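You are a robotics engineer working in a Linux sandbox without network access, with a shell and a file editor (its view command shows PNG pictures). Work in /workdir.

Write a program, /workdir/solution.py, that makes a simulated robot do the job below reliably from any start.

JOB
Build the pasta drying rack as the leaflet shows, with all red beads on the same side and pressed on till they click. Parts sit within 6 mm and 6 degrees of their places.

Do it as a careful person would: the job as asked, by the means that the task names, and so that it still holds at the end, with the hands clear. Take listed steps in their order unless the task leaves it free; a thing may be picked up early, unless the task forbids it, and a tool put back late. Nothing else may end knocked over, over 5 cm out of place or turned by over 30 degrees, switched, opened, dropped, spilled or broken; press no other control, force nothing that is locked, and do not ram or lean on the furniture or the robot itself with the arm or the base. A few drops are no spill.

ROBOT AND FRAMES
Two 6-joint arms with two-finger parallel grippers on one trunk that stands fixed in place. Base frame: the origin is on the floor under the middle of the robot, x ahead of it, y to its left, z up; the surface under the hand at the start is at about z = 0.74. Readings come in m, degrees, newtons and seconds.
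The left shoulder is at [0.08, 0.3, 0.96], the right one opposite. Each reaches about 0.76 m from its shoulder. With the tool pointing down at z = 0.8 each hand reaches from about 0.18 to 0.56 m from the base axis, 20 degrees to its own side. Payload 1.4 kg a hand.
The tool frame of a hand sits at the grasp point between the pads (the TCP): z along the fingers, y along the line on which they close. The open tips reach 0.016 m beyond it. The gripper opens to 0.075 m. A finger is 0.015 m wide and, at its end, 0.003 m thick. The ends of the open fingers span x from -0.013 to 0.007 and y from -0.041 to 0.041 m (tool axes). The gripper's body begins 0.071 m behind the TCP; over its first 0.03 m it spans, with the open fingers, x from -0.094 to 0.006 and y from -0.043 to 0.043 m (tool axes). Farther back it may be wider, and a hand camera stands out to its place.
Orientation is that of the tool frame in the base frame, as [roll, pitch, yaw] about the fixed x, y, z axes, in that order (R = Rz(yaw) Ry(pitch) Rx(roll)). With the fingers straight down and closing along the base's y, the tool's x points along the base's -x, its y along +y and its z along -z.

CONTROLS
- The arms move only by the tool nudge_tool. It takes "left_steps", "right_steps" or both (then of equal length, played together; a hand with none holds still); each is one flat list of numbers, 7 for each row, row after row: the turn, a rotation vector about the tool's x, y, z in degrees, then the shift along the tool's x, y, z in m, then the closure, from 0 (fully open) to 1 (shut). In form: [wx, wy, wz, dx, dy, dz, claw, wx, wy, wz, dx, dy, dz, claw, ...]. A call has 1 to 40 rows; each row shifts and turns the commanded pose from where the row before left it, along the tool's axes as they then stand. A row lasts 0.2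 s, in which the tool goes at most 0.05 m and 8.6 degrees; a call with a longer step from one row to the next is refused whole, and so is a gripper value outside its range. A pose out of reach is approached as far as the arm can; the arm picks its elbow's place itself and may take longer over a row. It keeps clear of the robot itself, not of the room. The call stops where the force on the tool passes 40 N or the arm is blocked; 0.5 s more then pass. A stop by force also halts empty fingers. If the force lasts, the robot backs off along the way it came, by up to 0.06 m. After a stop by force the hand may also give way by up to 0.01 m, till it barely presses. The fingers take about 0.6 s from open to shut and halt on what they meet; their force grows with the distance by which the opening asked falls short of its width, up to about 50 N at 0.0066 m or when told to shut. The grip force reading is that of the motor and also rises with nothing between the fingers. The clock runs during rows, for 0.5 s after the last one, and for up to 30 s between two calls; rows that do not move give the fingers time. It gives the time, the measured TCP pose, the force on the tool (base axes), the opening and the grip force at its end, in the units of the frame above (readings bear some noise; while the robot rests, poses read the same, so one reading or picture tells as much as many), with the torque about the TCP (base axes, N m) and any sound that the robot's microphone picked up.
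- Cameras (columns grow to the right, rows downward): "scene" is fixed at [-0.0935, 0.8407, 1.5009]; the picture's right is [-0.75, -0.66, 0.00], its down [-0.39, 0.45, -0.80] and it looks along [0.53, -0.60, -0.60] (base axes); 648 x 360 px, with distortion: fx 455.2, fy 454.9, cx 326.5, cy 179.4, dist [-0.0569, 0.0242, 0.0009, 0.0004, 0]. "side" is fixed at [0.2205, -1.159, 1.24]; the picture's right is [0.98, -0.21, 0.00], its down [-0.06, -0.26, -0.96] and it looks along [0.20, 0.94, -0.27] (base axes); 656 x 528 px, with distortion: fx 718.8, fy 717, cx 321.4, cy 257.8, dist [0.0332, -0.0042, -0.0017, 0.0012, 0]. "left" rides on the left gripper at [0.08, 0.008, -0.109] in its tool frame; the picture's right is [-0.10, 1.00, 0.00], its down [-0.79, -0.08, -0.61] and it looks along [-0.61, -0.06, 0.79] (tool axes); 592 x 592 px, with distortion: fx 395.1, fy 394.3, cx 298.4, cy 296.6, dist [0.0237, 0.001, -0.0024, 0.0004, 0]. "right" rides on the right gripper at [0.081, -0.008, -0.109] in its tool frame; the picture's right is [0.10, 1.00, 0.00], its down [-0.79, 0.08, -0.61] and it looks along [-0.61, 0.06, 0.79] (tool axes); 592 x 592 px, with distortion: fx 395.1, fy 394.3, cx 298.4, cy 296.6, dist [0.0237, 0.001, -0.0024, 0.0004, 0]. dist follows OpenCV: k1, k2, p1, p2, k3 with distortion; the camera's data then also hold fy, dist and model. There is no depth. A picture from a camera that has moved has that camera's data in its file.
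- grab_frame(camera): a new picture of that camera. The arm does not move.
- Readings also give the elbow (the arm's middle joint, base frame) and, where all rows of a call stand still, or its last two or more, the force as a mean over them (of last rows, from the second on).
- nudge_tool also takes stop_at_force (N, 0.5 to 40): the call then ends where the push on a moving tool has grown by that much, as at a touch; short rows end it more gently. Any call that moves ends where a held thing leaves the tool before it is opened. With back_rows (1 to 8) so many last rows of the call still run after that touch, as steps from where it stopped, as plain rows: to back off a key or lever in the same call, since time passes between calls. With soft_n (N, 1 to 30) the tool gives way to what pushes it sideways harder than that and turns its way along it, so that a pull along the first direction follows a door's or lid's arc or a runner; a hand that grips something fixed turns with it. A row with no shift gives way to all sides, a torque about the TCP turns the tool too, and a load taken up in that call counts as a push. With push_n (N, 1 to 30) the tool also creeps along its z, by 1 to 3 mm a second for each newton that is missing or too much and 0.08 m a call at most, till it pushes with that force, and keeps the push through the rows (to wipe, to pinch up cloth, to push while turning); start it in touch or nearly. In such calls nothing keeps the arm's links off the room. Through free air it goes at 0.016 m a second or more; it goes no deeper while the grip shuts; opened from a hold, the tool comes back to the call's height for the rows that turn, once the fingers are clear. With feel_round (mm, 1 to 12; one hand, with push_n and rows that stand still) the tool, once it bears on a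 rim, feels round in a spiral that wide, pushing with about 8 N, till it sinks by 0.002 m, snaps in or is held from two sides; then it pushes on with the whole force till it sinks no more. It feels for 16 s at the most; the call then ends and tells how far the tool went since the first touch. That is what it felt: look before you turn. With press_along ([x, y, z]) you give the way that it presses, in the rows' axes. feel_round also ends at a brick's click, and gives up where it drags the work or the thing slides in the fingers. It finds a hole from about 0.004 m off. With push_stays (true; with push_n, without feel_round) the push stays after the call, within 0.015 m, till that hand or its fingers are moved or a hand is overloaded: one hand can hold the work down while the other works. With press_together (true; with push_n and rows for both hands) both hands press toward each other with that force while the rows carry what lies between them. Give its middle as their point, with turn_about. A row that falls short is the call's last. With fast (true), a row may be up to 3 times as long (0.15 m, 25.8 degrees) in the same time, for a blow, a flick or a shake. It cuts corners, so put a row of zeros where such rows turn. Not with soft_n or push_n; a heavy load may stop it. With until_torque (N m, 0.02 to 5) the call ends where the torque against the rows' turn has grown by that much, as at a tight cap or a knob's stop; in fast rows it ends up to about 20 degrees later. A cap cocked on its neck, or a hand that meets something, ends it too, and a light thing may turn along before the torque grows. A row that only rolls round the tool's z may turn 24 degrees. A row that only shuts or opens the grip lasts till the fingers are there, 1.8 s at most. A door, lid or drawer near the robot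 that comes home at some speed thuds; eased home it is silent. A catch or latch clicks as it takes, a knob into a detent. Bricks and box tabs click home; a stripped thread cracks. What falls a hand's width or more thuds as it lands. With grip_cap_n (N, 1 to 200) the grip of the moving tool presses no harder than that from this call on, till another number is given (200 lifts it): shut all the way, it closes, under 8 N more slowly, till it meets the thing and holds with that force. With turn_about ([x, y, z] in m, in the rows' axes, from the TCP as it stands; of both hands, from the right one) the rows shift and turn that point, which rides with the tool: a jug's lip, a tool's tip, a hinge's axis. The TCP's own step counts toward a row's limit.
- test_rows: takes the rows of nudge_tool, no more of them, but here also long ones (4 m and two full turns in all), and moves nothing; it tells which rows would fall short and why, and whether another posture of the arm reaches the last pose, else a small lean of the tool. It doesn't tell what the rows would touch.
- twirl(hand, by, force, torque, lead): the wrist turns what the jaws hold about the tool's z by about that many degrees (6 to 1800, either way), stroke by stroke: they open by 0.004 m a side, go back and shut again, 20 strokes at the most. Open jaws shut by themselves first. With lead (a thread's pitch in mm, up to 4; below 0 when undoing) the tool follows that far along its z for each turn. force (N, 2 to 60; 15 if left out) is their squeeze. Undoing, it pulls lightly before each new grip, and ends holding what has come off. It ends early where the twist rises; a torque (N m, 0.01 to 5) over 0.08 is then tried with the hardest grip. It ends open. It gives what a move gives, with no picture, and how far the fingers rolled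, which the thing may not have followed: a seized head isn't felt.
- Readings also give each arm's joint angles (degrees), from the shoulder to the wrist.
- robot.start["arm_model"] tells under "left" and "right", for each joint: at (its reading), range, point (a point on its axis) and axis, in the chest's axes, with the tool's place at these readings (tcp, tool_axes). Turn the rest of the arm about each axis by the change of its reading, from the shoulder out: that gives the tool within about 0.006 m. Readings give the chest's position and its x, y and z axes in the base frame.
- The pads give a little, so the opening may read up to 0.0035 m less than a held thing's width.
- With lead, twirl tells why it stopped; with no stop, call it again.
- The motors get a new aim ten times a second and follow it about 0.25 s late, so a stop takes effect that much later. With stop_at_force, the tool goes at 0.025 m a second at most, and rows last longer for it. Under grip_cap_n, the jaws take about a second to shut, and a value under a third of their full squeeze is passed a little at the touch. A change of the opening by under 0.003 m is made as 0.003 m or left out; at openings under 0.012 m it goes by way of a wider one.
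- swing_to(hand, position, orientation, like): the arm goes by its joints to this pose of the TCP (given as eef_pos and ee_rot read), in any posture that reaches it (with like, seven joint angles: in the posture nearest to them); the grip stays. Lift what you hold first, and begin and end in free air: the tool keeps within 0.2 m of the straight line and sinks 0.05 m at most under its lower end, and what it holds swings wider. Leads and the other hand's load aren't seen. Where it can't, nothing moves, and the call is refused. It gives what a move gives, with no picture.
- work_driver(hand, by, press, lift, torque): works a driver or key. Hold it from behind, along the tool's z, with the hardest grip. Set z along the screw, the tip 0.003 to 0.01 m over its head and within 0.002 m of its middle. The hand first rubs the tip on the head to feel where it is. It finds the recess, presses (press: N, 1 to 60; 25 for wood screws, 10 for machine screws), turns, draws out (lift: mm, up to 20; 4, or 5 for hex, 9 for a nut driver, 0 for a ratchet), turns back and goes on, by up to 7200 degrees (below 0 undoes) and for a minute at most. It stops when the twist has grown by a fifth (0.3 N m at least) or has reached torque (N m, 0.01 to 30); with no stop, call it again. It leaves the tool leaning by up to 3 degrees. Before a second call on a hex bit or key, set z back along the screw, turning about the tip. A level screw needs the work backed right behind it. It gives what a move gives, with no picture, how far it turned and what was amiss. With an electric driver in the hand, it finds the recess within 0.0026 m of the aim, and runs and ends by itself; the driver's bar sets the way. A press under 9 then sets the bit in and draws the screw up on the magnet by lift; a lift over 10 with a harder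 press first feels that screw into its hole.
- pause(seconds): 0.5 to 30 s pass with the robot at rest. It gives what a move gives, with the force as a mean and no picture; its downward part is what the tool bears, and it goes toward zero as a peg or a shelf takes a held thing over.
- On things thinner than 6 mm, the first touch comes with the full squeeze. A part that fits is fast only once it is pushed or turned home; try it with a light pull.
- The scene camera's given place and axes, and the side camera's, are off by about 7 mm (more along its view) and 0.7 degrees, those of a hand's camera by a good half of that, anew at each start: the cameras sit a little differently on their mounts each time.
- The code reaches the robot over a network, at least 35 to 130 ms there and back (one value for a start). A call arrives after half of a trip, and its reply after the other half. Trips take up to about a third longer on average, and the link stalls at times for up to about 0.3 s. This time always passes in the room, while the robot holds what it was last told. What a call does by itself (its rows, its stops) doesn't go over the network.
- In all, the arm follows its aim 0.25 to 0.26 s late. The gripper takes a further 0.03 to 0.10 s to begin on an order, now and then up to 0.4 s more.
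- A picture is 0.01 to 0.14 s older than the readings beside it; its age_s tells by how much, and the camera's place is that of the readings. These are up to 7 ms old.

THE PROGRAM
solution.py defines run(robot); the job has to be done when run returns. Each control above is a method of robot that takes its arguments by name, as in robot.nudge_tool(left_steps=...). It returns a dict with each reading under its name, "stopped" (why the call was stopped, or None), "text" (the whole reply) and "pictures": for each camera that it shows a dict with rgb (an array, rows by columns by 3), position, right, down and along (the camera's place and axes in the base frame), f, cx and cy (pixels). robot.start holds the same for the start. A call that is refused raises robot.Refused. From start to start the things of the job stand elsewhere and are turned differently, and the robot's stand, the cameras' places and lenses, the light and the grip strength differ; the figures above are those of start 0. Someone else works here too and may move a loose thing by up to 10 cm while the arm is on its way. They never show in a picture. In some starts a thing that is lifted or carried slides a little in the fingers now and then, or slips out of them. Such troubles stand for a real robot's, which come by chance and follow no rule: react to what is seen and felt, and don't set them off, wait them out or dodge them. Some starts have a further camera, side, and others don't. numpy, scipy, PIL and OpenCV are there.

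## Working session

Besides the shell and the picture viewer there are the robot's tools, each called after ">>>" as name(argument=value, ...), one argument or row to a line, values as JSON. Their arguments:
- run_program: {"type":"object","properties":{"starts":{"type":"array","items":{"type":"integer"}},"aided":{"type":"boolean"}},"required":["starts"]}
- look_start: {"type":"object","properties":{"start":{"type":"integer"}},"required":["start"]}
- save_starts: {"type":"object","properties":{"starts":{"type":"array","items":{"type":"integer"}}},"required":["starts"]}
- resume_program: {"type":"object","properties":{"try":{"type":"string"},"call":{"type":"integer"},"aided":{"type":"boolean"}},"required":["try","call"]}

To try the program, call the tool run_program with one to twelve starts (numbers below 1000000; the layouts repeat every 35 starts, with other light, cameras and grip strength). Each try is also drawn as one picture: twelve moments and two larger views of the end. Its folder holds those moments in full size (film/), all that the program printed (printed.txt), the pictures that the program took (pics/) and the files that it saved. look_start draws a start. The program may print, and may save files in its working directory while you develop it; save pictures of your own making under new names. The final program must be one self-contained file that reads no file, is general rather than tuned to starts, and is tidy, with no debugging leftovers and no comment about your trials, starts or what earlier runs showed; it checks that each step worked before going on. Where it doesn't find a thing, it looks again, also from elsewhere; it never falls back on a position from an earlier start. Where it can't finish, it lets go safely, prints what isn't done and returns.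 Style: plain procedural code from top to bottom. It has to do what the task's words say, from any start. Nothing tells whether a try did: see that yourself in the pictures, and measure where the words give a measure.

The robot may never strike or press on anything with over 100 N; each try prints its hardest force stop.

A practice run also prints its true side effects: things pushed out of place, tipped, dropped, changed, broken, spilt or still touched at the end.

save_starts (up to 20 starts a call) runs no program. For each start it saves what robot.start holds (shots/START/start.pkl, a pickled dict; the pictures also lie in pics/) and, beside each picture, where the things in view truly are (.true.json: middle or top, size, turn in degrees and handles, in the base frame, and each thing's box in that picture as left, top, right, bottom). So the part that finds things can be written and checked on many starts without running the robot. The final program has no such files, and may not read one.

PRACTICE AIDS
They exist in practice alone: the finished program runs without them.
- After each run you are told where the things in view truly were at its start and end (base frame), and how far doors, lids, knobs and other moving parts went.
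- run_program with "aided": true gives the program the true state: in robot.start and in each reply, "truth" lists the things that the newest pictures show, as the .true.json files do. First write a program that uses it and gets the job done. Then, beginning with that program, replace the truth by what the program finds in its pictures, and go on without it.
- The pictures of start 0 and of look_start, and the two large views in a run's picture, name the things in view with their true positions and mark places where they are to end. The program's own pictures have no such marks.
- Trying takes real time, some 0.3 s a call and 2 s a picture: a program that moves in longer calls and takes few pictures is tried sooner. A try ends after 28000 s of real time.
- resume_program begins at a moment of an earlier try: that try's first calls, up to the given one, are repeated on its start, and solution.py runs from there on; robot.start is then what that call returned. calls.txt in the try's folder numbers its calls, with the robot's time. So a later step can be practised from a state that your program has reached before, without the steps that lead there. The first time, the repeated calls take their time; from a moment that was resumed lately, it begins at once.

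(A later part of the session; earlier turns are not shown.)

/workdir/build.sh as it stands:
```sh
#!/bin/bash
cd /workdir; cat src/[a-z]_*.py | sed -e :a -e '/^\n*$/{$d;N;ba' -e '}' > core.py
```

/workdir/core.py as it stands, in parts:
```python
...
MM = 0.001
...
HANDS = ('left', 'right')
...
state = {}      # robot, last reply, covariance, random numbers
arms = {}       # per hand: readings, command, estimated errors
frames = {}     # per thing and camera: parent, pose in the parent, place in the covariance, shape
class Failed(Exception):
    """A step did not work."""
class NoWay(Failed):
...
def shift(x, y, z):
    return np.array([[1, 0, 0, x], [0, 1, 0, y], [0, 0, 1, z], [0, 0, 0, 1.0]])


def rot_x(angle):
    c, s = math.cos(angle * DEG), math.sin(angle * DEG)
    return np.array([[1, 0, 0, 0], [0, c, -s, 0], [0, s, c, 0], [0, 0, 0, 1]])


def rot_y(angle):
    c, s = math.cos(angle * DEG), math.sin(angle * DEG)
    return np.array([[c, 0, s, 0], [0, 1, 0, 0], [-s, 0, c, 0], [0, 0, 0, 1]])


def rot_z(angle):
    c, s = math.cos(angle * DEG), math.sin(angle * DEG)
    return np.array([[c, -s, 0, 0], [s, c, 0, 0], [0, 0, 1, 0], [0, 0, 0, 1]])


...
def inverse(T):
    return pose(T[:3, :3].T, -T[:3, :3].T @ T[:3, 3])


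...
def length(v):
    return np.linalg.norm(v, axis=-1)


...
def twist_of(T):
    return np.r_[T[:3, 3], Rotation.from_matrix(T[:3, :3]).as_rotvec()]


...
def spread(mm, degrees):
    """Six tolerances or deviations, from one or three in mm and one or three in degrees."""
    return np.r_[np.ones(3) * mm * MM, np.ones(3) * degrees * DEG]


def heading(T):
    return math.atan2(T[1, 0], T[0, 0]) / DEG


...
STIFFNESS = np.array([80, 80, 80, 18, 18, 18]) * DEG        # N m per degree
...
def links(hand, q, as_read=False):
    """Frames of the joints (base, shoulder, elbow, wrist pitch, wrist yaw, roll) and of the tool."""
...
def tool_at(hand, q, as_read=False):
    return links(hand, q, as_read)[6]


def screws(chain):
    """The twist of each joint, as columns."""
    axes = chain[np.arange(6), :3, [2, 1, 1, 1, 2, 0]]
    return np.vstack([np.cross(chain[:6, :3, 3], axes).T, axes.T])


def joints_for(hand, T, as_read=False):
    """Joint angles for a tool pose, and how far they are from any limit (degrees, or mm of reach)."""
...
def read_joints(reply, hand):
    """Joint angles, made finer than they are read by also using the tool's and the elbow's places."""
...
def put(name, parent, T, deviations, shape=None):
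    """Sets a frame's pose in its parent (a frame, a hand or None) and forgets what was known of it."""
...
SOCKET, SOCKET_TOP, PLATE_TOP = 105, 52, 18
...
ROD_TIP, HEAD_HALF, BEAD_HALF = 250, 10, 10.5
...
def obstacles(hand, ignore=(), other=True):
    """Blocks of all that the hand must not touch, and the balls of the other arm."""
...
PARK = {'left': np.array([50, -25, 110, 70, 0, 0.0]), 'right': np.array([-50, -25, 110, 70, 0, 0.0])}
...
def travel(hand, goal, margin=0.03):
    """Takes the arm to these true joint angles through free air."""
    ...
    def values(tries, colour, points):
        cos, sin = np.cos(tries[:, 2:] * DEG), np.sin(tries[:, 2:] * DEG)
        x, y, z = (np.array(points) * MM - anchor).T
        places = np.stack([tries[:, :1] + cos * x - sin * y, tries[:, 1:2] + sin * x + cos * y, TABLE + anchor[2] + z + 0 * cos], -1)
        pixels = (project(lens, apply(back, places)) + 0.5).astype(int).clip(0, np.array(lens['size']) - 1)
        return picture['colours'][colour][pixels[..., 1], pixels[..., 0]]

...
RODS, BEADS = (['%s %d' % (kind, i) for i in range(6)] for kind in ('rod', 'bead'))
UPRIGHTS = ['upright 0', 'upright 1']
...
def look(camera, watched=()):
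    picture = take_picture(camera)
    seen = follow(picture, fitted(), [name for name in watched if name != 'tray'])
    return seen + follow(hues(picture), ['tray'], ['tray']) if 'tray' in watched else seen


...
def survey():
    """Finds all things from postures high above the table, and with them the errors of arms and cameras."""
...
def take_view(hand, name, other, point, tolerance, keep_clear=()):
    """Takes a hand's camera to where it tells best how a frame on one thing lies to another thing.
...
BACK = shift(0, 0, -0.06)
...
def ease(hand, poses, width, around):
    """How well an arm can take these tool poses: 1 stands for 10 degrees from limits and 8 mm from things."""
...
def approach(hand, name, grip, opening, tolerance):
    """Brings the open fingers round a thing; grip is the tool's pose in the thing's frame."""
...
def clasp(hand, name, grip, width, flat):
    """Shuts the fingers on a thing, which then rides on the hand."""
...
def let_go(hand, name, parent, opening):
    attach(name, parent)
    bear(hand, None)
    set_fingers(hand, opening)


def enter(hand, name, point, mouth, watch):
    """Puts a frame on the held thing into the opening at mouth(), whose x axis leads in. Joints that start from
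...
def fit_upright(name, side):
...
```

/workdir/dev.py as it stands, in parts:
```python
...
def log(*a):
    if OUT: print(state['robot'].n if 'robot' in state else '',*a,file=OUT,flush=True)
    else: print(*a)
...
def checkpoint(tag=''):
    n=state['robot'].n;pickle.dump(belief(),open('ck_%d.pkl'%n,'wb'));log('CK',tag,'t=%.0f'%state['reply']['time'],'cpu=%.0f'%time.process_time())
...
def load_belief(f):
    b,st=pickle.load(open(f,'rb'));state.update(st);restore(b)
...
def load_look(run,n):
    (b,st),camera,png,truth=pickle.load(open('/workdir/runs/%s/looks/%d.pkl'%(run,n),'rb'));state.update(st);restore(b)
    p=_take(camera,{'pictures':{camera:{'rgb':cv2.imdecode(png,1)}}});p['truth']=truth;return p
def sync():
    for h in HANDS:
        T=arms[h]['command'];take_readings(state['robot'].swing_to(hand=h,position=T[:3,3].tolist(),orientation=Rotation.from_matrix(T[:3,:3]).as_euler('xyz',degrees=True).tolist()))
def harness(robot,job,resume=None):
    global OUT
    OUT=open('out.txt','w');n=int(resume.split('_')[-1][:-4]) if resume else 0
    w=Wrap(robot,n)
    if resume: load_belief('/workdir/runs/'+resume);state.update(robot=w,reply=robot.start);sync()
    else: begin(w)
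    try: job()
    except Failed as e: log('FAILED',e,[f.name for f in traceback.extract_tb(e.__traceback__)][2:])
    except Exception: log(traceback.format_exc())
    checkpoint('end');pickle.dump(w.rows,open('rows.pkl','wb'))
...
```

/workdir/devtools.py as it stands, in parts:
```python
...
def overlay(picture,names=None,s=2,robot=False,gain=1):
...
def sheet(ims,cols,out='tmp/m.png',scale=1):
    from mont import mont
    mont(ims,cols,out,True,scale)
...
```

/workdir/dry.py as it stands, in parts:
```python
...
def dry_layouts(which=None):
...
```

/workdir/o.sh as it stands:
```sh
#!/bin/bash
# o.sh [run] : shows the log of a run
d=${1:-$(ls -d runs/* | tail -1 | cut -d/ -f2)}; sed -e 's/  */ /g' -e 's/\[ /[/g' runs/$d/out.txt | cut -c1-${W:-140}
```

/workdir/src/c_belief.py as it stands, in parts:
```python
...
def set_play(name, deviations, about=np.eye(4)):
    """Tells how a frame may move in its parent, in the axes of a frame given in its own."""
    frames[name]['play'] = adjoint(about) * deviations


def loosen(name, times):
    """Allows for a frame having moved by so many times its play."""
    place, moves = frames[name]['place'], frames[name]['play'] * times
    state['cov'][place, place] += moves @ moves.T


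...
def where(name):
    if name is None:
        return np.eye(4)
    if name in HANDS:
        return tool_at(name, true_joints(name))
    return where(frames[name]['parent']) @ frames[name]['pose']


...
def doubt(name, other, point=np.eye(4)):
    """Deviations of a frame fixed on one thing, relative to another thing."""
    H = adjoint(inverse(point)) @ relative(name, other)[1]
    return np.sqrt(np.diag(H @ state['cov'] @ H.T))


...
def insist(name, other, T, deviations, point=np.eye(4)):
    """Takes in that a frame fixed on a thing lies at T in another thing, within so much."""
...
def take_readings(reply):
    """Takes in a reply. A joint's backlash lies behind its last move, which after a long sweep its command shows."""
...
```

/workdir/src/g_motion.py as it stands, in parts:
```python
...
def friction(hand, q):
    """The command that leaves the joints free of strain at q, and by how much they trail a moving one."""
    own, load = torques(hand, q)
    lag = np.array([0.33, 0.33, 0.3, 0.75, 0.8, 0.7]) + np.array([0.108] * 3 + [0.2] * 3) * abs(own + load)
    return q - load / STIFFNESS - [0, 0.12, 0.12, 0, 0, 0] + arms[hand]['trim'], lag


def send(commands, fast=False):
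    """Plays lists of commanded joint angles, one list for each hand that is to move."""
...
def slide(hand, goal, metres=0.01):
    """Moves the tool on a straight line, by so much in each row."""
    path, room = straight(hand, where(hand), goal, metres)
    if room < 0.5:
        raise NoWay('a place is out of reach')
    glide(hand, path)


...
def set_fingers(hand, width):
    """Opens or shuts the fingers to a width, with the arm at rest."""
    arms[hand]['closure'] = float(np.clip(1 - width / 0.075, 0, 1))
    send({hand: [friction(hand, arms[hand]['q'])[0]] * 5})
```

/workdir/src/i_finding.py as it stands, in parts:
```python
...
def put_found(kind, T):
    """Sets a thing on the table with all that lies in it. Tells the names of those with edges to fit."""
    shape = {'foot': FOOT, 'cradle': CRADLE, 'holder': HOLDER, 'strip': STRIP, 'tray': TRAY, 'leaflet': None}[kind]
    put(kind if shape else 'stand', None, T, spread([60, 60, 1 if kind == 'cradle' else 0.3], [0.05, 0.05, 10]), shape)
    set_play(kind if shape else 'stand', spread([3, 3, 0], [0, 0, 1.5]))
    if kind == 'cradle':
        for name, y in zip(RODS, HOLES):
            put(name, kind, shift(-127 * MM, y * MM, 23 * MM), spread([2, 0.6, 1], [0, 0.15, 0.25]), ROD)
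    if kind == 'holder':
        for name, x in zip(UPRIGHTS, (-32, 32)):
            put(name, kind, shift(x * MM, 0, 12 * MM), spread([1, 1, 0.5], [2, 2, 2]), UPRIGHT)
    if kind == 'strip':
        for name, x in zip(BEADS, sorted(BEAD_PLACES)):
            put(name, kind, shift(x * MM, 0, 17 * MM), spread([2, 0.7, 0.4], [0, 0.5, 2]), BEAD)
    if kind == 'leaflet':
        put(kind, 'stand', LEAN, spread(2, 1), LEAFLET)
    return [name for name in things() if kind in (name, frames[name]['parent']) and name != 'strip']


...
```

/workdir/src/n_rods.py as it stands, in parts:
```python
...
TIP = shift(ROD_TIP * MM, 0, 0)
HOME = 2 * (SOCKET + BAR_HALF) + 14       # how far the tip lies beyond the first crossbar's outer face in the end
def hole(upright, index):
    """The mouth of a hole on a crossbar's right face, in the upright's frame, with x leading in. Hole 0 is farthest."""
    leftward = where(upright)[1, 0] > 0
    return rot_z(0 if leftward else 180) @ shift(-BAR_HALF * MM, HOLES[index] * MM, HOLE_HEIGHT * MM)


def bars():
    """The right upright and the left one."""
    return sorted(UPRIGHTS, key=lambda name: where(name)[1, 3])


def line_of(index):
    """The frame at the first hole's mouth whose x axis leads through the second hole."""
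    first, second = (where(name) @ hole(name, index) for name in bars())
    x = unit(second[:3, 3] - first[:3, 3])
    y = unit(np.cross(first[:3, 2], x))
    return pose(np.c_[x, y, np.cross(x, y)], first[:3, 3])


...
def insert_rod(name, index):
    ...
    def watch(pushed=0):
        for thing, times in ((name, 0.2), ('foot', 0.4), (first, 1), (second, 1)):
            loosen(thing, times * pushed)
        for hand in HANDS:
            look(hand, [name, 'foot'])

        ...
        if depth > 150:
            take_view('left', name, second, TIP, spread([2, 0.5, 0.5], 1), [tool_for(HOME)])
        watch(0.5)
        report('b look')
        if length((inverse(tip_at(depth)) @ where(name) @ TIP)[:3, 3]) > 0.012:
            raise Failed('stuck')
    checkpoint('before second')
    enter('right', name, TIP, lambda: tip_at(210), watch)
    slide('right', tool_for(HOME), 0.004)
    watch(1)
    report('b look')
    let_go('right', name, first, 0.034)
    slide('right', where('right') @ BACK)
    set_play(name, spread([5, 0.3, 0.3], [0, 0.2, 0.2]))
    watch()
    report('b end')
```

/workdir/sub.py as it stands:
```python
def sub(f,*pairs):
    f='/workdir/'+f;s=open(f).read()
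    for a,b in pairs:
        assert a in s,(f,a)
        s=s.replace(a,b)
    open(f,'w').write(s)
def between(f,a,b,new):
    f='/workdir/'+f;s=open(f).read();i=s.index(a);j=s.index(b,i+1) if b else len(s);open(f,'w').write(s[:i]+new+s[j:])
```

```bash
cd /workdir && cat > t.py <<'E'
from sub import *
between('src/n_rods.py',"    slide('right', tool_for(HOME), 0.004)",None,'''    slide('right', tool_for(HOME - 3), 0.004)
    let_go('right', name, second, 0.032)
    lay_rod(name, index)
    push_home(name, index, rot_x(spin) @ grip)


def rod_place(index):
    return line_of(index) @ shift(-HEAD_HALF * MM, 0, 0)


def lay_rod(name, index):
    """Takes in that a rod lies loose in its two holes."""
    first, second = bars()
    out = (inverse(rod_place(index)) @ where(name))[0, 3]
    put(name, second, inverse(where(second)) @ rod_place(index) @ shift(out, 0, -0.4 * MM), spread([3, 20, 20], [0, 5, 5]))
    for upright, along in ((first, HEAD_HALF), (second, HEAD_HALF + 2 * SOCKET)):
        insist(name, upright, hole(upright, index) @ shift(0, 0, -0.4 * MM), spread([1e3, 0.3, 0.3], 1e4), shift(along * MM, 0, 0))
    set_play(name, spread([2, 0.3, 0.3], [0, 0.2, 0.2]), TIP)


def push_home(name, index, grip):
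    """Pushes a rod's head against the crossbar with the shut fingertips."""
    def tool_for(beyond):
        return rod_place(index) @ shift((beyond - 18) * MM, 0, 0) @ grip

    slide('right', tool_for(-22))
    set_fingers('right', 0.001)
    for beyond in (2, 4, 6):
        slide('right', tool_for(beyond), 0.004)
        slide('right', tool_for(-22))
        for thing, times in ((name, 2), ('foot', 0.3), (UPRIGHTS[0], 1), (UPRIGHTS[1], 1)):
            loosen(thing, times)
        for hand in HANDS:
            look(hand, [name, 'foot'])
        log('home', (twist_of(inverse(rod_place(index)) @ where(name)) / spread(1, 1)).round(1))
        if (inverse(rod_place(index)) @ where(name))[0, 3] > -2.5 * MM:
            return
    raise Failed('the %s does not go home' % name)


''')
E
python t.py; cat > src/o_beads.py <<'E'
# ---------------------------------------------------------------- the beads

MOUTH = shift(BEAD_HALF * MM, 0, 0)
HARDEST_PRESS = 30


def press_room(hand, T):
    """The joints' room to their limits when the tool at T is commanded to press along the rods."""
    q = joints_for(hand, T)[0]
    force = line_of(0)[:3, 0] * HARDEST_PRESS * (1 if hand == 'right' else -1)
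    q = q + screws(links(hand, q)).T @ np.r_[force, np.cross(T[:3, 3], force)] / STIFFNESS
    return joints_for(hand, tool_at(hand, q))[1]


def bead_place(rod, depth):
    """The bead's pose so many mm onto a rod."""
    return where(rod) @ TIP @ rot_z(180) @ shift((depth - BEAD_HALF) * MM, 0, 0)


def plan_bead(name, rod):
    around, plans = obstacles('left', other=False), []
    for pitch in range(20, 51, 5):
        grip = shift(-0.0055, 0, 0.006) @ rot_y(180 - pitch)
        taking = ease('left', [where(name) @ move for move in (grip, grip @ BACK, shift(0, 0, 0.05) @ grip)], 0.034, around)
        for spin in range(0, 91, 10):
            poses = [bead_place(rod, depth) @ rot_x(spin) @ grip for depth in (-40, 4)]
            plans.append((min(taking + 0.8, ease('left', poses, 0.03, around), press_room('left', poses[1]) / 8), pitch, grip, spin, taking))
    return max(plans, key=lambda plan: plan[0])


def plan_head(rod):
    around, plans = obstacles('right', other=False), []
    for pitch, spin in itertools.product(range(30, 61, 5), range(-90, 1, 10)):
        grip = rot_x(spin) @ shift(-0.007, 0, 0.004) @ rot_y(180 - pitch)
        poses = [where(rod) @ move @ grip for move in (shift(-0.008, 0, 0), shift(-0.05, 0, 0))]
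        plans.append((min(ease('right', poses, 0.032, around), press_room('right', poses[0]) / 8) + pitch / 100, pitch, grip, spin))
    return max(plans, key=lambda plan: plan[0])


def bear_push(hand, rod, force):
    """Lets an arm allow for being pushed outward along a rod."""
    end = where(rod) @ (TIP if hand == 'left' else np.eye(4))
    arms[hand]['load'] = (inverse(where(hand)) @ end)[:3, 3], end[:3, 0] * force * (1 if hand == 'left' else -1)


def fit_bead(name, rod):
    merit, pitch, grip, spin, taking = plan_bead(name, rod)
    log('plan', merit, pitch, spin, taking)
    approach('left', name, grip, 0.034, spread([1.2, 1, 1.2], [2, 2, 1.5]))
    clasp('left', name, grip, 0.023, False)
    slide('left', shift(0, 0, 0.05) @ where('left'))
    look('left', [name])
    checkpoint('bead lifted')

    def watch(pushed=0):
        for thing, times in ((name, 0.2), (rod, 1), ('foot', 0.3), (UPRIGHTS[0], 1), (UPRIGHTS[1], 1)):
            loosen(thing, times * pushed)
        for hand in HANDS[::-1]:
            look(hand, [name, rod, 'foot'])

    travel('left', joints_for('left', bead_place(rod, -30) @ rot_x(spin) @ inverse(frames[name]['pose']))[0])
    merit, pitch, hold, turn = plan_head(rod)
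    log('plan', merit, pitch, turn)
    approach('right', rod, hold, 0.032, spread([1.5, 0.8, 1.5], [1.5, 3, 1.5]))
    set_fingers('right', 0)
    watch(1)
    checkpoint('both')
    enter('left', name, MOUTH, lambda: bead_place(rod, BEAD_HALF) @ rot_x(spin), watch)
    checkpoint('entered')
E
./build.sh && cat > solution.py <<'E'
import sys
sys.path.insert(0,'/workdir')
from dev import *
def job():
    for i in range(3,6):
        core.insert_rod('rod %d'%(5-i),i);checkpoint('rod')
    for i in range(3): core.lay_rod('rod %d'%(5-i),i)
    log([ (b,where(b)[:3,3].round(3),round(heading(where(b)))) for b in BEADS])
def run(robot): harness(robot,job,'026_start26/ck_279.pkl')
E
ls runs/026_start26/*.pkl
```

```text
runs/026_start26/ck_154.pkl
runs/026_start26/ck_163.pkl
runs/026_start26/ck_170.pkl
runs/026_start26/ck_186.pkl
runs/026_start26/ck_200.pkl
runs/026_start26/ck_209.pkl
runs/026_start26/ck_216.pkl
runs/026_start26/ck_232.pkl
runs/026_start26/ck_247.pkl
runs/026_start26/ck_256.pkl
runs/026_start26/ck_263.pkl
runs/026_start26/ck_279.pkl
runs/026_start26/rows.pkl
```

>>> resume_program(
  try="026_start26",
  call=279,
  aided=true,
)

```text
start 26: the program ran to its end; ended at 755 s after 58 calls; force stops 0; side effects: none; picture: runs/027_start26/film.png
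truly, at the start (base frame, m): pasta rack foot middle [0.535, 0.07, 0.766], turned -99.0 degrees; flour tray middle [0.455, 0.516, 0.749], turned 112.0 degrees; rack upright middle [0.558, 0.335, 0.867], turned -99.0 degrees; rack upright middle [0.548, 0.272, 0.867], turned -99.0 degrees; drying rod middle [0.528, -0.192, 0.763], turned -71.0 degrees; drying rod middle [0.542, -0.23, 0.763], turned -71.0 degrees; drying rod middle [0.555, -0.268, 0.763], turned -71.0 degrees; drying rod middle [0.568, -0.306, 0.763], turned -71.0 degrees; drying rod middle [0.581, -0.343, 0.763], turned -71.0 degrees; drying rod middle [0.594, -0.381, 0.763], turned -71.0 degrees; end bead middle [0.354, 0.197, 0.757], turned -179.0 degrees; end bead middle [0.355, 0.143, 0.757], turned -179.0 degrees; end bead middle [0.357, 0.089, 0.757], turned -179.0 degrees; end bead middle [0.358, 0.035, 0.757], turned -179.0 degrees; end bead middle [0.359, -0.019, 0.757], turned -179.0 degrees; end bead middle [0.362, -0.073, 0.757], turned 2.0 degrees
truly, at the end (base frame, m): pasta rack foot middle [0.594, 0.204, 0.766], turned -66.0 degrees; flour tray middle [0.592, 0.207, 0.767], turned -64.0 degrees; rack upright middle [0.637, 0.109, 0.873], turned -66.0 degrees; rack upright middle [0.55, 0.3, 0.873], turned -65.0 degrees; drying rod middle [0.729, 0.092, 0.756], turned -176.0 degrees; drying rod middle [0.7, -0.009, 0.749], turned 167.0 degrees; drying rod middle [0.586, 0.068, 0.772], turned -4.0 degrees; drying rod middle [0.475, 0.065, 0.749], turned -10.0 degrees; drying rod middle [0.581, -0.343, 0.763], turned -71.0 degrees; drying rod middle [0.594, -0.381, 0.763], turned -71.0 degrees; end bead middle [0.354, 0.197, 0.757], turned -179.0 degrees; end bead middle [0.355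, 0.143, 0.757], turned -179.0 degrees; end bead middle [0.357, 0.089, 0.757], turned -179.0 degrees; end bead middle [0.358, 0.035, 0.757], turned -179.0 degrees; end bead middle [0.359, -0.019, 0.757], turned -179.0 degrees; end bead middle [0.362, -0.073, 0.757], turned 2.0 degrees
```

```bash
cd /workdir && ./o.sh | cut -c1-130 | tail -n +8
```

```text
296 look right rod2:0.76/73 d0.3/0.1 foot:0.15/248 d0.0/0.0
296 a0 [-42. 1.23 -2.58 0.21 0.38 0.13] [0.86 0.5 0.57 1.53 0.19 0.21]
296 CK before hole t=669 cpu=8
297 rehearsal [-2.4 -0.2 -2.2 0.5 0.3 -0.3]
298 rehearsal [0.7 -1.4 0. -0.1 -0. -0.1]
299 rehearsal [-0.1 -0.4 -0.9 -0.1 0.1 0. ]
300 look left rod2:0.91/87 d0.2/0.2 foot:0.13/499 d0.0/0.0
301 look right rod2:0.82/72 d0.3/0.1 foot:0.16/306 d0.0/0.0
301 seen [-2.9 -0.1 -2.4 0.2 0.3 0. ]
302 rehearsal [0. 0.8 -0.4 -0.1 0.1 0.2]
303 pushed [-0.7 -0.7 -1. -0.1 0.2 -0.2]
304 look left rod2:0.92/92 d0.1/0.3 foot:0.13/498 d0.0/0.0
305 look right rod2:0.82/69 d0.3/0.1 foot:0.13/322 d0.0/0.0
305 seen [7.7 -0.3 -1.4 0.1 0.2 -0.1]
305 a in [7.72 -0.29 -1.39 0.14 0.24 -0.15] [1.83 1.98 0.98 1.47 0.43 0.69]
305 CK in hole t=689 cpu=11
306 b slide [97.79 0.31 -3.06 0. 0.48 -0.14] [1.97 2.05 1.46 1.48 0.46 0.71]
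307 look left rod2:0.88/139 d0.3/0.3 foot:0.19/475 d0.0/0.0
308 look right rod2:0.70/55 d0.0/0.0 foot:0.15/463 d0.0/0.0
308 b look [97.53 0.07 -3.13 0.16 0.59 -0.13] [2.01 2.16 1.32 1.47 0.48 0.79]
309 b slide [188.34 -1.54 -2.77 -0.04 0.38 -0.24] [2.15 2.37 1.57 1.47 0.51 0.79]
311 look left rod2:0.87/114 d0.0/0.0 foot:0.19/896 d0.0/0.0
312 look right rod2:0.74/57 d0.0/0.0 foot:0.13/714 d0.0/0.0
312 b look [189.05 -1.86 -2.66 -0.1 0.39 -0.23] [2.32 2.57 2.3 1.48 0.65 0.86]
312 CK before second t=705 cpu=18
313 rehearsal [-3.3 -0.6 -5.1 0.2 0.6 -0.2]
314 rehearsal [0.6 -0.2 1.8 -0.1 -0.3 0. ]
315 rehearsal [-0. 0.4 -0.7 0. 0.3 -0.1]
316 look left rod2:0.90/119 d0.8/0.7 foot:0.17/902 d0.0/0.0
317 look right rod2:0.63/57 d0.0/0.0 foot:0.12/760 d0.0/0.0
317 seen [-3.7 2.7 1.6 -0.1 -0.2 0.4]
318 rehearsal [0.2 -1.8 0.5 0.1 -0.2 -0.2]
319 pushed [-0.1 0.5 0.9 0.2 -0.1 0. ]
320 look left rod2:0.91/122 d0.3/0.1 foot:0.16/912 d0.0/0.0
321 look right rod2:0.79/57 d0.0/0.0 foot:0.13/782 d0.0/0.0
321 seen [8. 0.7 0.7 0.2 -0.1 0.1]
323 >> heard: thud
328 look left rod2:0.24/140 d0.0/0.0 foot:0.16/1035 d0.0/0.0
329 look right rod2:0.00/0 d0.0/0.0 foot:0.12/801 d0.0/0.0
329 home [-5.8 0. -0.4 0. -0. 0. ]
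332 look left rod2:0.23/143 d0.0/0.0 foot:0.16/1030 d0.0/0.0
333 look right rod2:0.00/0 d0.0/0.0 foot:0.11/811 d0.0/0.0
333 home [-5.8 0. -0.4 0. -0. 0. ]
336 look left rod2:0.28/146 d0.0/0.0 foot:0.17/1038 d0.0/0.0
337 look right rod2:0.00/0 d0.0/0.0 foot:0.12/794 d0.0/0.0
337 home [-5.8 0. -0.4 0. -0. 0. ]
337 FAILED the rod 2 does not go home ['insert_rod', 'push_home']
337 CK end t=754 cpu=30
```

View /workdir/runs/027_start26/film.png

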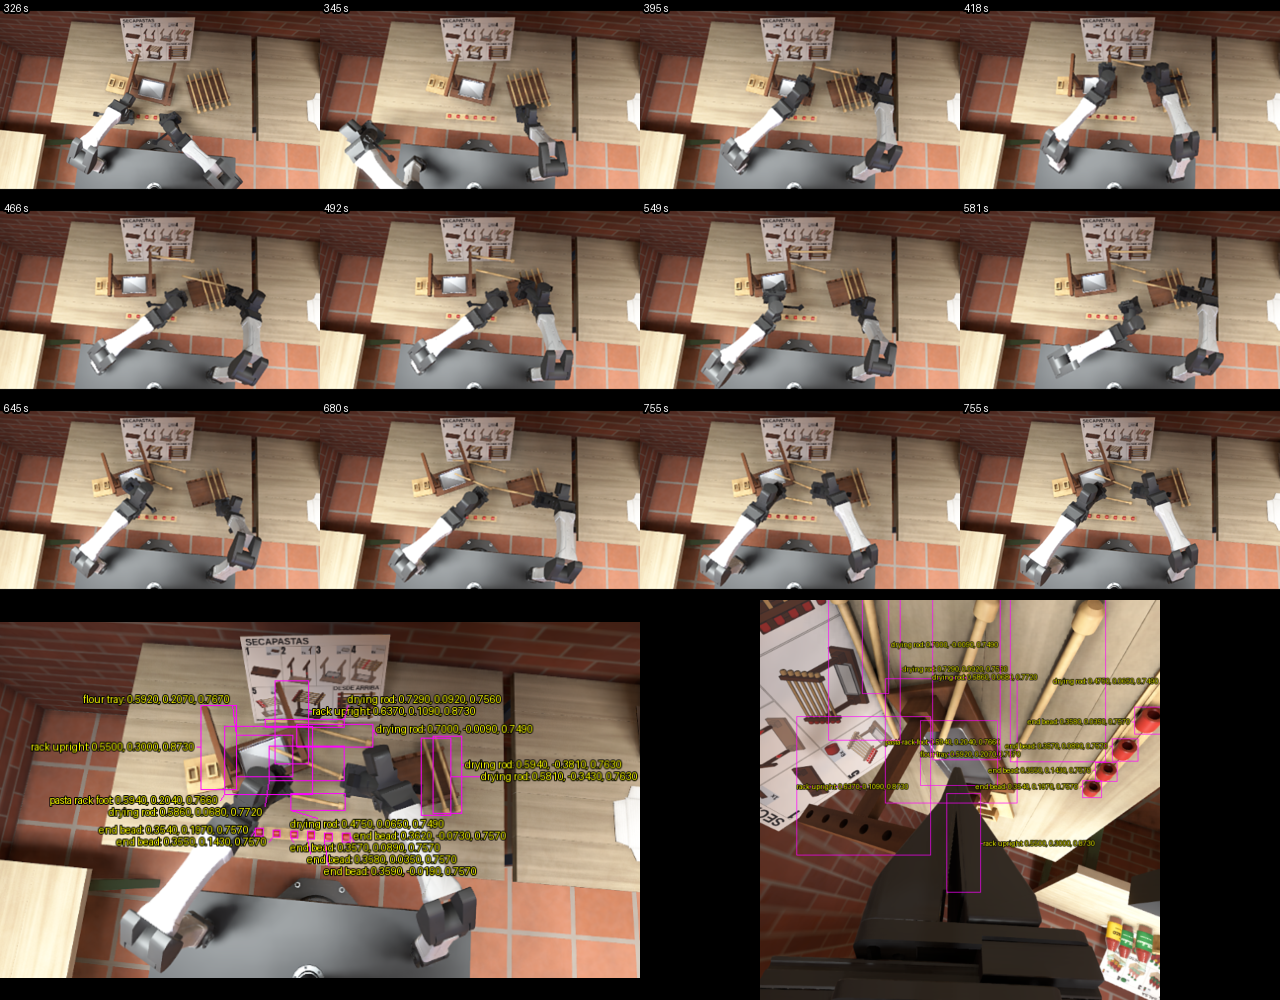

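```bash
cd /workdir && cat >> src/o_beads.py <<'E'
    clicked = press_on(name, rod)
    checkpoint('pressed')
    watch(1)
    log('bead', clicked, (twist_of(inverse(bead_place(rod, BEAD_HALF) @ rot_x(spin)) @ where(name) @ MOUTH) / spread(1, 1)).round(1))
    let_go('left', name, rod, 0.034)
    set_fingers('right', 0.032)
    for hand in HANDS:
        slide(hand, shift(*where(rod)[:3, 0] * (0.04 if hand == 'left' else -0.04)) @ where(hand))
    set_play(name, spread([2, 0.3, 0.3], [0, 0.5, 0.5]))
    loosen(name, 1)
    watch(0)
    log('bead', (twist_of(inverse(bead_place(rod, BEAD_HALF) @ rot_x(spin)) @ where(name) @ MOUTH) / spread(1, 1)).round(1))


def press_on(name, rod):
    """Presses bead and rod together with a growing force, the same in both arms, till the bead clicks."""
    axis, start = where(rod)[:3, 0], {hand: tool_at(hand, arms[hand]['q'], True) for hand in HANDS}
    q0 = {hand: arms[hand]['q'] for hand in HANDS}
    clicked, force = False, 0

    def commands(hand, force):
        bear_push(hand, rod, force)
        ahead = min(0, axis @ (tool_at(hand, arms[hand]['q'], True) - start[hand])[:3, 3]) * (hand == 'left')
        return friction(hand, joints_for(hand, shift(*axis * ahead) @ start[hand], True)[0])[0]

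    while force < HARDEST_PRESS and not clicked:
        force += 2
        send({hand: [commands(hand, force)] * 2 for hand in HANDS})
        clicked = 'click' in state['reply']['text']
        moved = {hand: where(rod)[:3, :3].T @ (tool_at(hand, arms[hand]['q'], True) - start[hand])[:3, 3] for hand in HANDS}
        log(force, *[(moved[hand] / MM).round(1) for hand in HANDS], *[(arms[hand]['q'] - q0[hand]).round(1) for hand in HANDS],
            *[round(axis @ state['reply'][hand + '_ft_force'], 1) for hand in HANDS])
        if max(length(move) for move in moved.values()) > 0.025:
            break
    send({hand: [commands(hand, force * share) for share in np.linspace(1, 0, 8)] for hand in HANDS})
    return clicked


E
./build.sh && cat > solution.py <<'E'
import sys
sys.path.insert(0,'/workdir')
from dev import *
def job():
    core.survey();checkpoint('survey')
    if where('strip')[1,0]>0:
        T=where('strip');P=[where(b) for b in BEADS]
        for b,p in zip(BEADS,P): frames[b]['pose']=frames[b]['pose']@rot_z(180)
        log('flipped')
    side=1 if where('foot')[1,0]<0 else -1
    ups=sorted(UPRIGHTS,key=lambda n:where(n)[1,3])
    core.fit_upright(ups[0],side);core.fit_upright(ups[1],-side);checkpoint('uprights')
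    for h in HANDS: travel(h,PARK[h])
    for i in (0,4):
        core.insert_rod('rod %d'%(5-i),i);checkpoint('rod')
    beads=sorted(BEADS,key=lambda n:-where(n)[1,3])
    core.fit_bead(beads[0],'rod 5');checkpoint('bead')
    core.fit_bead(beads[1],'rod 1');checkpoint('bead')
def run(robot): harness(robot,job)
E
cat runs/019_start26/solution.py | tail -12
```

```text
import sys
sys.path.insert(0,'/workdir')
from dev import *
def job():
    core.survey();checkpoint('survey')
    core.fit_upright('upright 0',1);checkpoint('u0')
    travel('right',PARK['right'])
    core.fit_upright('upright 1',-1);checkpoint('u1')
    travel('right',PARK['right'])
    core.place_tray();checkpoint('tray')
    travel('left',PARK['left']);log(versus(truth_now()))
def run(robot): harness(robot,job)
```

```bash
cd /workdir && python - <<'E'
from sub import *
sub('src/i_finding.py',("    put(kind if shape else 'stand', None, T,","    if kind == 'strip' and T[1, 0] > 0:\n        T = T @ rot_z(180)      # the beads' bores face right\n    put(kind if shape else 'stand', None, T,"))
E
./build.sh && cat > solution.py <<'E'
import sys
sys.path.insert(0,'/workdir')
from dev import *
def job():
    core.survey();checkpoint('survey')
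    core.fit_upright('upright 0',1)
    travel('right',PARK['right'])
    core.fit_upright('upright 1',-1);checkpoint('uprights')
    travel('right',PARK['right'])
    for i in (0,4):
        core.insert_rod('rod %d'%(5-i),i);checkpoint('rod')
    beads=sorted(BEADS,key=lambda n:-where(n)[1,3])
    core.fit_bead(beads[0],'rod 5');checkpoint('bead')
    core.fit_bead(beads[1],'rod 1');checkpoint('bead')
def run(robot): harness(robot,job)
E
cat > t.py <<'E'
from dry import *
for s in dry_layouts([26]):
    core.fit_upright('upright 0',1);core.fit_upright('upright 1',-1)
    for i in range(6):
        put('rod %d'%i,None,rod_place(i),spread(1,1));lay_rod('rod %d'%i,i)
    beads=sorted(BEADS,key=lambda n:-where(n)[1,3])
    for i in range(6):
        a=plan_bead(beads[i],'rod %d'%i);b=plan_head('rod %d'%i);frames[beads[i]]['lost']=True
        print(i,np.round([a[0],a[1],a[3],a[4]],2),np.round([b[0],b[1],b[3]],2))
E
python t.py
```

```text
0 [ 1.39 50.   90.    0.96] [  1.7  60.  -90. ]
1 [ 1.38 50.   90.    0.73] [  1.7  60.  -10. ]
2 [-0.11 30.   20.   -0.91] [  1.7  60.  -10. ]
3 [-0.27 50.   20.   -1.07] [  1.7  60.  -10. ]
4 [-0.52 50.   20.   -1.32] [  1.7  60.  -10. ]
5 [ 1.01 20.   10.    0.21] [  1.7  60.  -40. ]
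```

```bash
cd /workdir && python - <<'E'
from sub import *
sub('src/o_beads.py',("press_room('left', poses[1]) / 8), pitch","press_room('left', poses[1]) / 8) - abs(spin - 30) / 300 - abs(pitch - 40) / 50, pitch"),
("+ pitch / 100, pitch","+ pitch / 100 - abs(spin + 30) / 300, pitch"))
E
./build.sh; python t.py
```

```text
0 [ 0.99 50.   90.    0.96] [  1.63  60.   -10.  ]
1 [ 0.98 50.   90.    0.73] [  1.64  60.   -10.  ]
2 [-0.31 30.   30.   -0.91] [  1.64  60.   -10.  ]
3 [-0.32 40.   30.   -1.12] [  1.64  60.   -10.  ]
4 [-0.72 50.   30.   -1.32] [  1.64  60.   -10.  ]
5 [ 0.61 20.   30.    0.21] [  1.7  60.  -30. ]
```

>>> run_program(
  starts=[26],
  aided=true,
)

```text
start 26: the program ran to its end; ended at 347 s after 177 calls; force stops 0; side effects: none; picture: runs/028_start26/film.png
truly, at the start (base frame, m): pasta rack foot middle [0.535, 0.07, 0.766], turned -99.0 degrees; flour tray middle [0.455, 0.516, 0.749], turned 112.0 degrees; rack upright middle [0.558, 0.335, 0.867], turned -99.0 degrees; rack upright middle [0.548, 0.272, 0.867], turned -99.0 degrees; drying rod middle [0.528, -0.192, 0.763], turned -71.0 degrees; drying rod middle [0.542, -0.23, 0.763], turned -71.0 degrees; drying rod middle [0.555, -0.268, 0.763], turned -71.0 degrees; drying rod middle [0.568, -0.306, 0.763], turned -71.0 degrees; drying rod middle [0.581, -0.343, 0.763], turned -71.0 degrees; drying rod middle [0.594, -0.381, 0.763], turned -71.0 degrees; end bead middle [0.354, 0.197, 0.757], turned -179.0 degrees; end bead middle [0.355, 0.143, 0.757], turned -179.0 degrees; end bead middle [0.357, 0.089, 0.757], turned -179.0 degrees; end bead middle [0.358, 0.035, 0.757], turned -179.0 degrees; end bead middle [0.359, -0.019, 0.757],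 turned -179.0 degrees; end bead middle [0.362, -0.073, 0.757], turned 2.0 degrees
truly, at the end (base frame, m): pasta rack foot middle [0.535, 0.07, 0.766], turned -99.0 degrees; flour tray middle [0.455, 0.516, 0.749], turned 112.0 degrees; rack upright middle [0.519, -0.034, 0.873], turned -99.0 degrees; rack upright middle [0.551, 0.174, 0.873], turned -99.0 degrees; drying rod middle [0.633, 0.051, 0.972], turned -9.0 degrees; drying rod middle [0.542, -0.23, 0.763], turned -71.0 degrees; drying rod middle [0.555, -0.268, 0.763], turned -71.0 degrees; drying rod middle [0.568, -0.306, 0.763], turned -71.0 degrees; drying rod middle [0.581, -0.344, 0.763], turned -71.0 degrees; drying rod middle [0.594, -0.381, 0.763], turned -71.0 degrees; end bead middle [0.354, 0.197, 0.757], turned -179.0 degrees; end bead middle [0.355, 0.143, 0.757], turned -179.0 degrees; end bead middle [0.357, 0.089, 0.757], turned -179.0 degrees; end bead middle [0.358, 0.035, 0.757], turned -179.0 degrees; end bead middle [0.359, -0.019, 0.757], turned -179.0 degrees; end bead middle [0.362, -0.073, 0.757], turned 2.0 degrees
```

```bash
cd /workdir && ./o.sh | grep -v "[0-9] look " | tail -n 32| cut -c1-150
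```

```text
120 end [-0.01 -0.38 0.1 0.3 0.13 -0.24]
120 CK uprights t=230 cpu=28
122 plan 1.8668530724856487 35 -40
130 width 0.0213 [0.12 0.06 -0.41 -0.16 -0.18 0.14] [-0.02 0.04 -0.41 -0.16 -0.19 0.14]
136 a0 [-40.62 0.74 -1.31 -0.08 0.26 0.15] [0.56 0.36 0.64 1.39 0.17 0.12]
136 CK before hole t=272 cpu=34
137 rehearsal [-1.9 0.3 -3.8 0.5 0.4 -0.3]
138 rehearsal [-0.1 1.3 -0.1 -0. 0. 0.2]
139 rehearsal [-0.3 1.6 0.1 0. 0.1 0.2]
141 seen [-3.1 2.5 -2.1 0.1 0.4 0.3]
142 rehearsal [-0.2 -2.1 0.9 -0.2 -0.1 -0.2]
143 pushed [0.2 -1.2 1.2 0. -0.2 -0.2]
145 seen [8.6 -0.4 0.9 -0.2 0.1 -0.3]
145 a in [8.62 -0.41 0.9 -0.16 0.14 -0.28] [0.6 0.34 0.87 1.34 0.24 0.15]
145 CK in hole t=291 cpu=36
146 b slide [99.19 0.51 0.32 0.38 0. -0.11] [1.8 1.37 1.89 1.38 0.43 0.37]
148 b look [98.61 0.42 0.8 0.29 -0.52 0.15] [1.51 0.88 1.28 1.31 0.41 0.37]
149 b slide [188.08 0.18 -1.51 0.03 0.09 -0.13] [1.82 1.28 1.64 1.32 0.44 0.39]
152 b look [186.68 -0.99 -2.55 0.1 0.53 -0.46] [0.57 0.39 0.57 1.25 0.26 0.18]
152 CK before second t=308 cpu=38
153 rehearsal [-2.8 -0.4 -3.3 -0.1 0.5 -0.2]
154 rehearsal [-0.8 0.6 -1.1 0.1 0.1 -0. ]
155 rehearsal [-0.2 0.1 0.4 0.2 -0. -0. ]
157 seen [-2.9 -0.4 -0.2 0.1 0. 0. ]
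158 rehearsal [0.2 0.7 -0.2 0.1 -0. 0.1]
159 pushed [1. 1. 0.1 -0. 0. 0. ]
161 seen [9. 0.5 -0.4 -0.1 0.2 -0.1]
169 home [-5.2 -1.8 -1.2 0.1 -0.1 0.4]
173 home [-6.8 -3. -1.2 0.1 -0.1 0.7]
177 home [-5.7 -3.7 -1.4 0.1 -0.1 0.8]
177 FAILED the rod 5 does not go home ['insert_rod', 'push_home']
177 CK end t=346 cpu=41
```

```bash
cd /workdir && ./o.sh | grep " look " | tail -n 6; cat > t.py <<'E'
from dev import *
ims=[]
for n in (176,177):
    p=load_look('028_start26',n)
    if n==177: load_belief('runs/028_start26/ck_177.pkl')
    ims.append(overlay(p,s=1,gain=1.3)[::-1,::-1])
sheet(ims,2)
E
python t.py
```

```text
168 look left rod5:0.95/136 d0.7/0.1 foot:0.87/398 d0.2/0.2
169 look right rod5:0.00/0 d0.2/0.1 foot:0.70/366 d0.3/0.3
172 look left rod5:0.96/137 d0.8/0.1 foot:0.88/401 d0.2/0.1
173 look right rod5:0.00/0 d0.1/0.0 foot:0.69/363 d0.3/0.2
176 look left rod5:0.95/136 d0.5/0.1 foot:0.87/400 d0.1/0.0
177 look right rod5:0.00/0 d0.2/0.1 foot:0.67/366 d0.2/0.1
```

View /workdir/tmp/m.png

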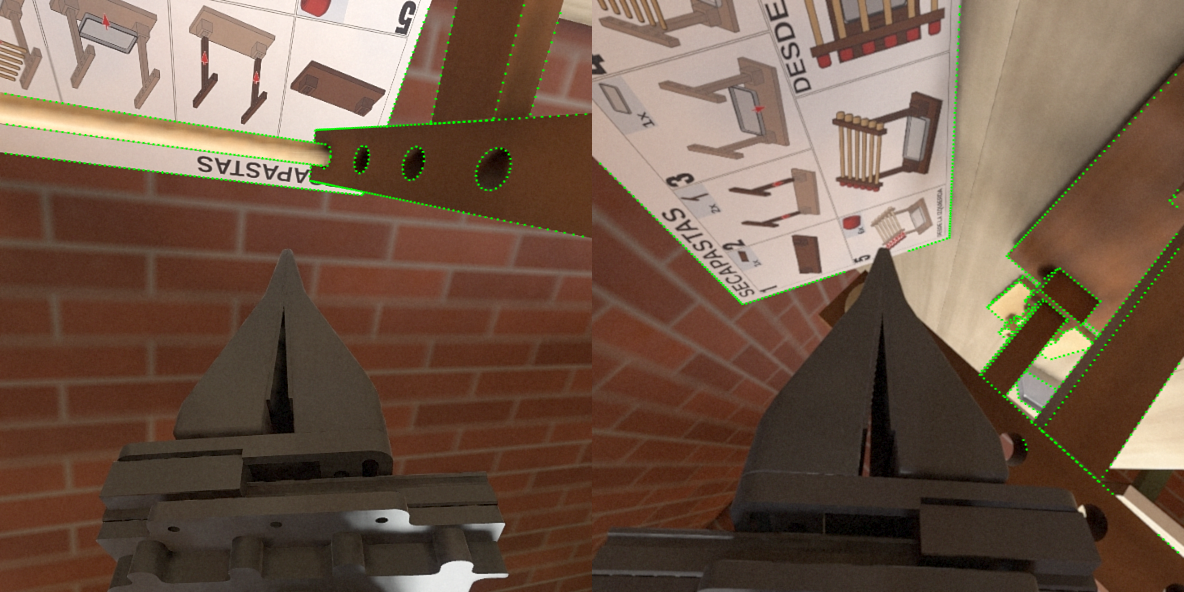

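```bash
cd /workdir && cat > t.py <<'E'
from sub import *
between('src/n_rods.py',"def lay_rod",None,'''def lay_rod(name, index):
    """Takes in that a rod lies loose in its two holes."""
    second, out = bars()[1], (inverse(rod_place(index)) @ where(name))[0, 3]
    put(name, second, inverse(where(second)) @ rod_place(index) @ shift(out, 0, 0), spread([3, 20, 20], [0, 5, 5]))
    set_play(name, spread([2, 0.3, 0.3], [0, 0.3, 0.3]), TIP)
    frames[name]['hole'] = index
    shaken(0)


def shaken(times):
    """Allows for the rack and its parts having been pushed about, with the rods still in their holes."""
    for name, share in (('foot', 0.4), (UPRIGHTS[0], 1), (UPRIGHTS[1], 1)):
        loosen(name, times * share)
    for name in RODS:
        if 'hole' in frames[name]:
            loosen(name, times * 0.5)
            for upright, along in zip(bars(), (HEAD_HALF, HEAD_HALF + 2 * SOCKET)):
                insist(name, upright, hole(upright, frames[name]['hole']) @ shift(0, 0, -0.4 * MM),
                       spread([1e3, 0.5, 0.5], 1e4), shift(along * MM, 0, 0))


def push_home(name, index, grip):
    """Pushes a rod's head against the crossbar with the shut fingertips."""
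    def tool_for(beyond):
        return rod_place(index) @ shift((beyond - 18) * MM, 0, 0) @ grip

    slide('right', tool_for(-22))
    set_fingers('right', 0.001)
    for beyond in (2.5, 4, 6):
        slide('right', tool_for(beyond), 0.004)
        slide('right', tool_for(-22))
        loosen(name, 2)
        shaken(1)
        take_view('left', name, bars()[0], np.eye(4), spread([0.5, 3, 3], 5), [tool_for(beyond)])
        look('left', [name, 'foot'])
        log('home', (twist_of(inverse(rod_place(index)) @ where(name)) / spread(1, 1)).round(1), doubt(name, bars()[0])[0] / MM)
        if (inverse(rod_place(index)) @ where(name))[0, 3] > -2.5 * MM:
            return
    raise Failed('the %s does not go home' % name)


''')
sub('src/n_rods.py',("""        for thing, times in ((name, 0.2), ('foot', 0.4), (first, 1), (second, 1)):
            loosen(thing, times * pushed)
""","""        loosen(name, 0.2 * pushed)
        shaken(pushed)
"""))
sub('src/o_beads.py',("""        for thing, times in ((name, 0.2), (rod, 1), ('foot', 0.3), (UPRIGHTS[0], 1), (UPRIGHTS[1], 1)):
            loosen(thing, times * pushed)
""","""        loosen(name, 0.2 * pushed)
        shaken(pushed)
"""))
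sub('dev.py',("state.update(robot=w,reply=robot.start);sync()","state.update(robot=w,reply=robot.start);log('replay dq',*[(read_joints(robot.start,h)-arms[h]['q']).round(2) for h in HANDS]);(sync() if do_sync else take_readings(robot.start))"),("def harness(robot,job,resume=None):","def harness(robot,job,resume=None,do_sync=False):"))
E
python t.py; ./build.sh; ls runs/028_start26/*.pkl; cat > solution.py <<'E'
import sys
sys.path.insert(0,'/workdir')
from dev import *
def job():
    lay_rod('rod 5',0)
    grip=rot_x(-40)@shift(-0.0055, 0, 0.004) @ rot_y(180 - 35)
    core.push_home('rod 5',0,grip)
    beads=sorted(BEADS,key=lambda n:-where(n)[1,3])
    core.fit_bead(beads[0],'rod 5');checkpoint('bead')
def run(robot): harness(robot,job,'028_start26/ck_177.pkl')
E
```

```text
runs/028_start26/ck_120.pkl
runs/028_start26/ck_136.pkl
runs/028_start26/ck_145.pkl
runs/028_start26/ck_15.pkl
runs/028_start26/ck_152.pkl
runs/028_start26/ck_177.pkl
runs/028_start26/ck_26.pkl
runs/028_start26/ck_32.pkl
runs/028_start26/ck_84.pkl
runs/028_start26/ck_91.pkl
runs/028_start26/rows.pkl
```

>>> resume_program(
  try="028_start26",
  call=177,
  aided=true,
)

```text
start 26: the program ran to its end; ended at 446 s after 52 calls; force stops 0; side effects: tallarin bead on the floor; tallarin rod is still touched; tallarin bead is still touched; picture: runs/029_start26/film.png
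truly, at the start (base frame, m): pasta rack foot middle [0.535, 0.07, 0.766], turned -99.0 degrees; flour tray middle [0.455, 0.516, 0.749], turned 112.0 degrees; rack upright middle [0.558, 0.335, 0.867], turned -99.0 degrees; rack upright middle [0.548, 0.272, 0.867], turned -99.0 degrees; drying rod middle [0.528, -0.192, 0.763], turned -71.0 degrees; drying rod middle [0.542, -0.23, 0.763], turned -71.0 degrees; drying rod middle [0.555, -0.268, 0.763], turned -71.0 degrees; drying rod middle [0.568, -0.306, 0.763], turned -71.0 degrees; drying rod middle [0.581, -0.343, 0.763], turned -71.0 degrees; drying rod middle [0.594, -0.381, 0.763], turned -71.0 degrees; end bead middle [0.354, 0.197, 0.757], turned -179.0 degrees; end bead middle [0.355, 0.143, 0.757], turned -179.0 degrees; end bead middle [0.357, 0.089, 0.757], turned -179.0 degrees; end bead middle [0.358, 0.035, 0.757], turned -179.0 degrees; end bead middle [0.359, -0.019, 0.757], turned -179.0 degrees; end bead middle [0.362, -0.073, 0.757], turned 2.0 degrees
truly, at the end (base frame, m): pasta rack foot middle [0.535, 0.07, 0.766], turned -99.0 degrees; flour tray middle [0.455, 0.516, 0.749], turned 112.0 degrees; rack upright middle [0.52, -0.034, 0.873], turned -100.0 degrees; rack upright middle [0.553, 0.173, 0.873], turned -99.0 degrees; drying rod middle [0.637, 0.049, 0.97], turned -9.0 degrees; drying rod middle [0.542, -0.23, 0.763], turned -71.0 degrees; drying rod middle [0.555, -0.268, 0.763], turned -71.0 degrees; drying rod middle [0.568, -0.306, 0.763], turned -71.0 degrees; drying rod middle [0.581, -0.344, 0.763], turned -71.0 degrees; drying rod middle [0.594, -0.381, 0.763], turned -71.0 degrees; end bead middle [0.659, 0.176, 0.97], turned 173.0 degrees; end bead middle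 [0.97, 0.272, 0.012], turned -78.0 degrees; end bead middle [0.073, 0.145, 0.057], turned -133.0 degrees; end bead middle [0.386, 0.109, 0.757], turned 17.0 degrees; end bead middle [0.403, 0.062, 0.757], turned 18.0 degrees; end bead middle [0.422, 0.012, 0.757], turned 22.0 degrees
```

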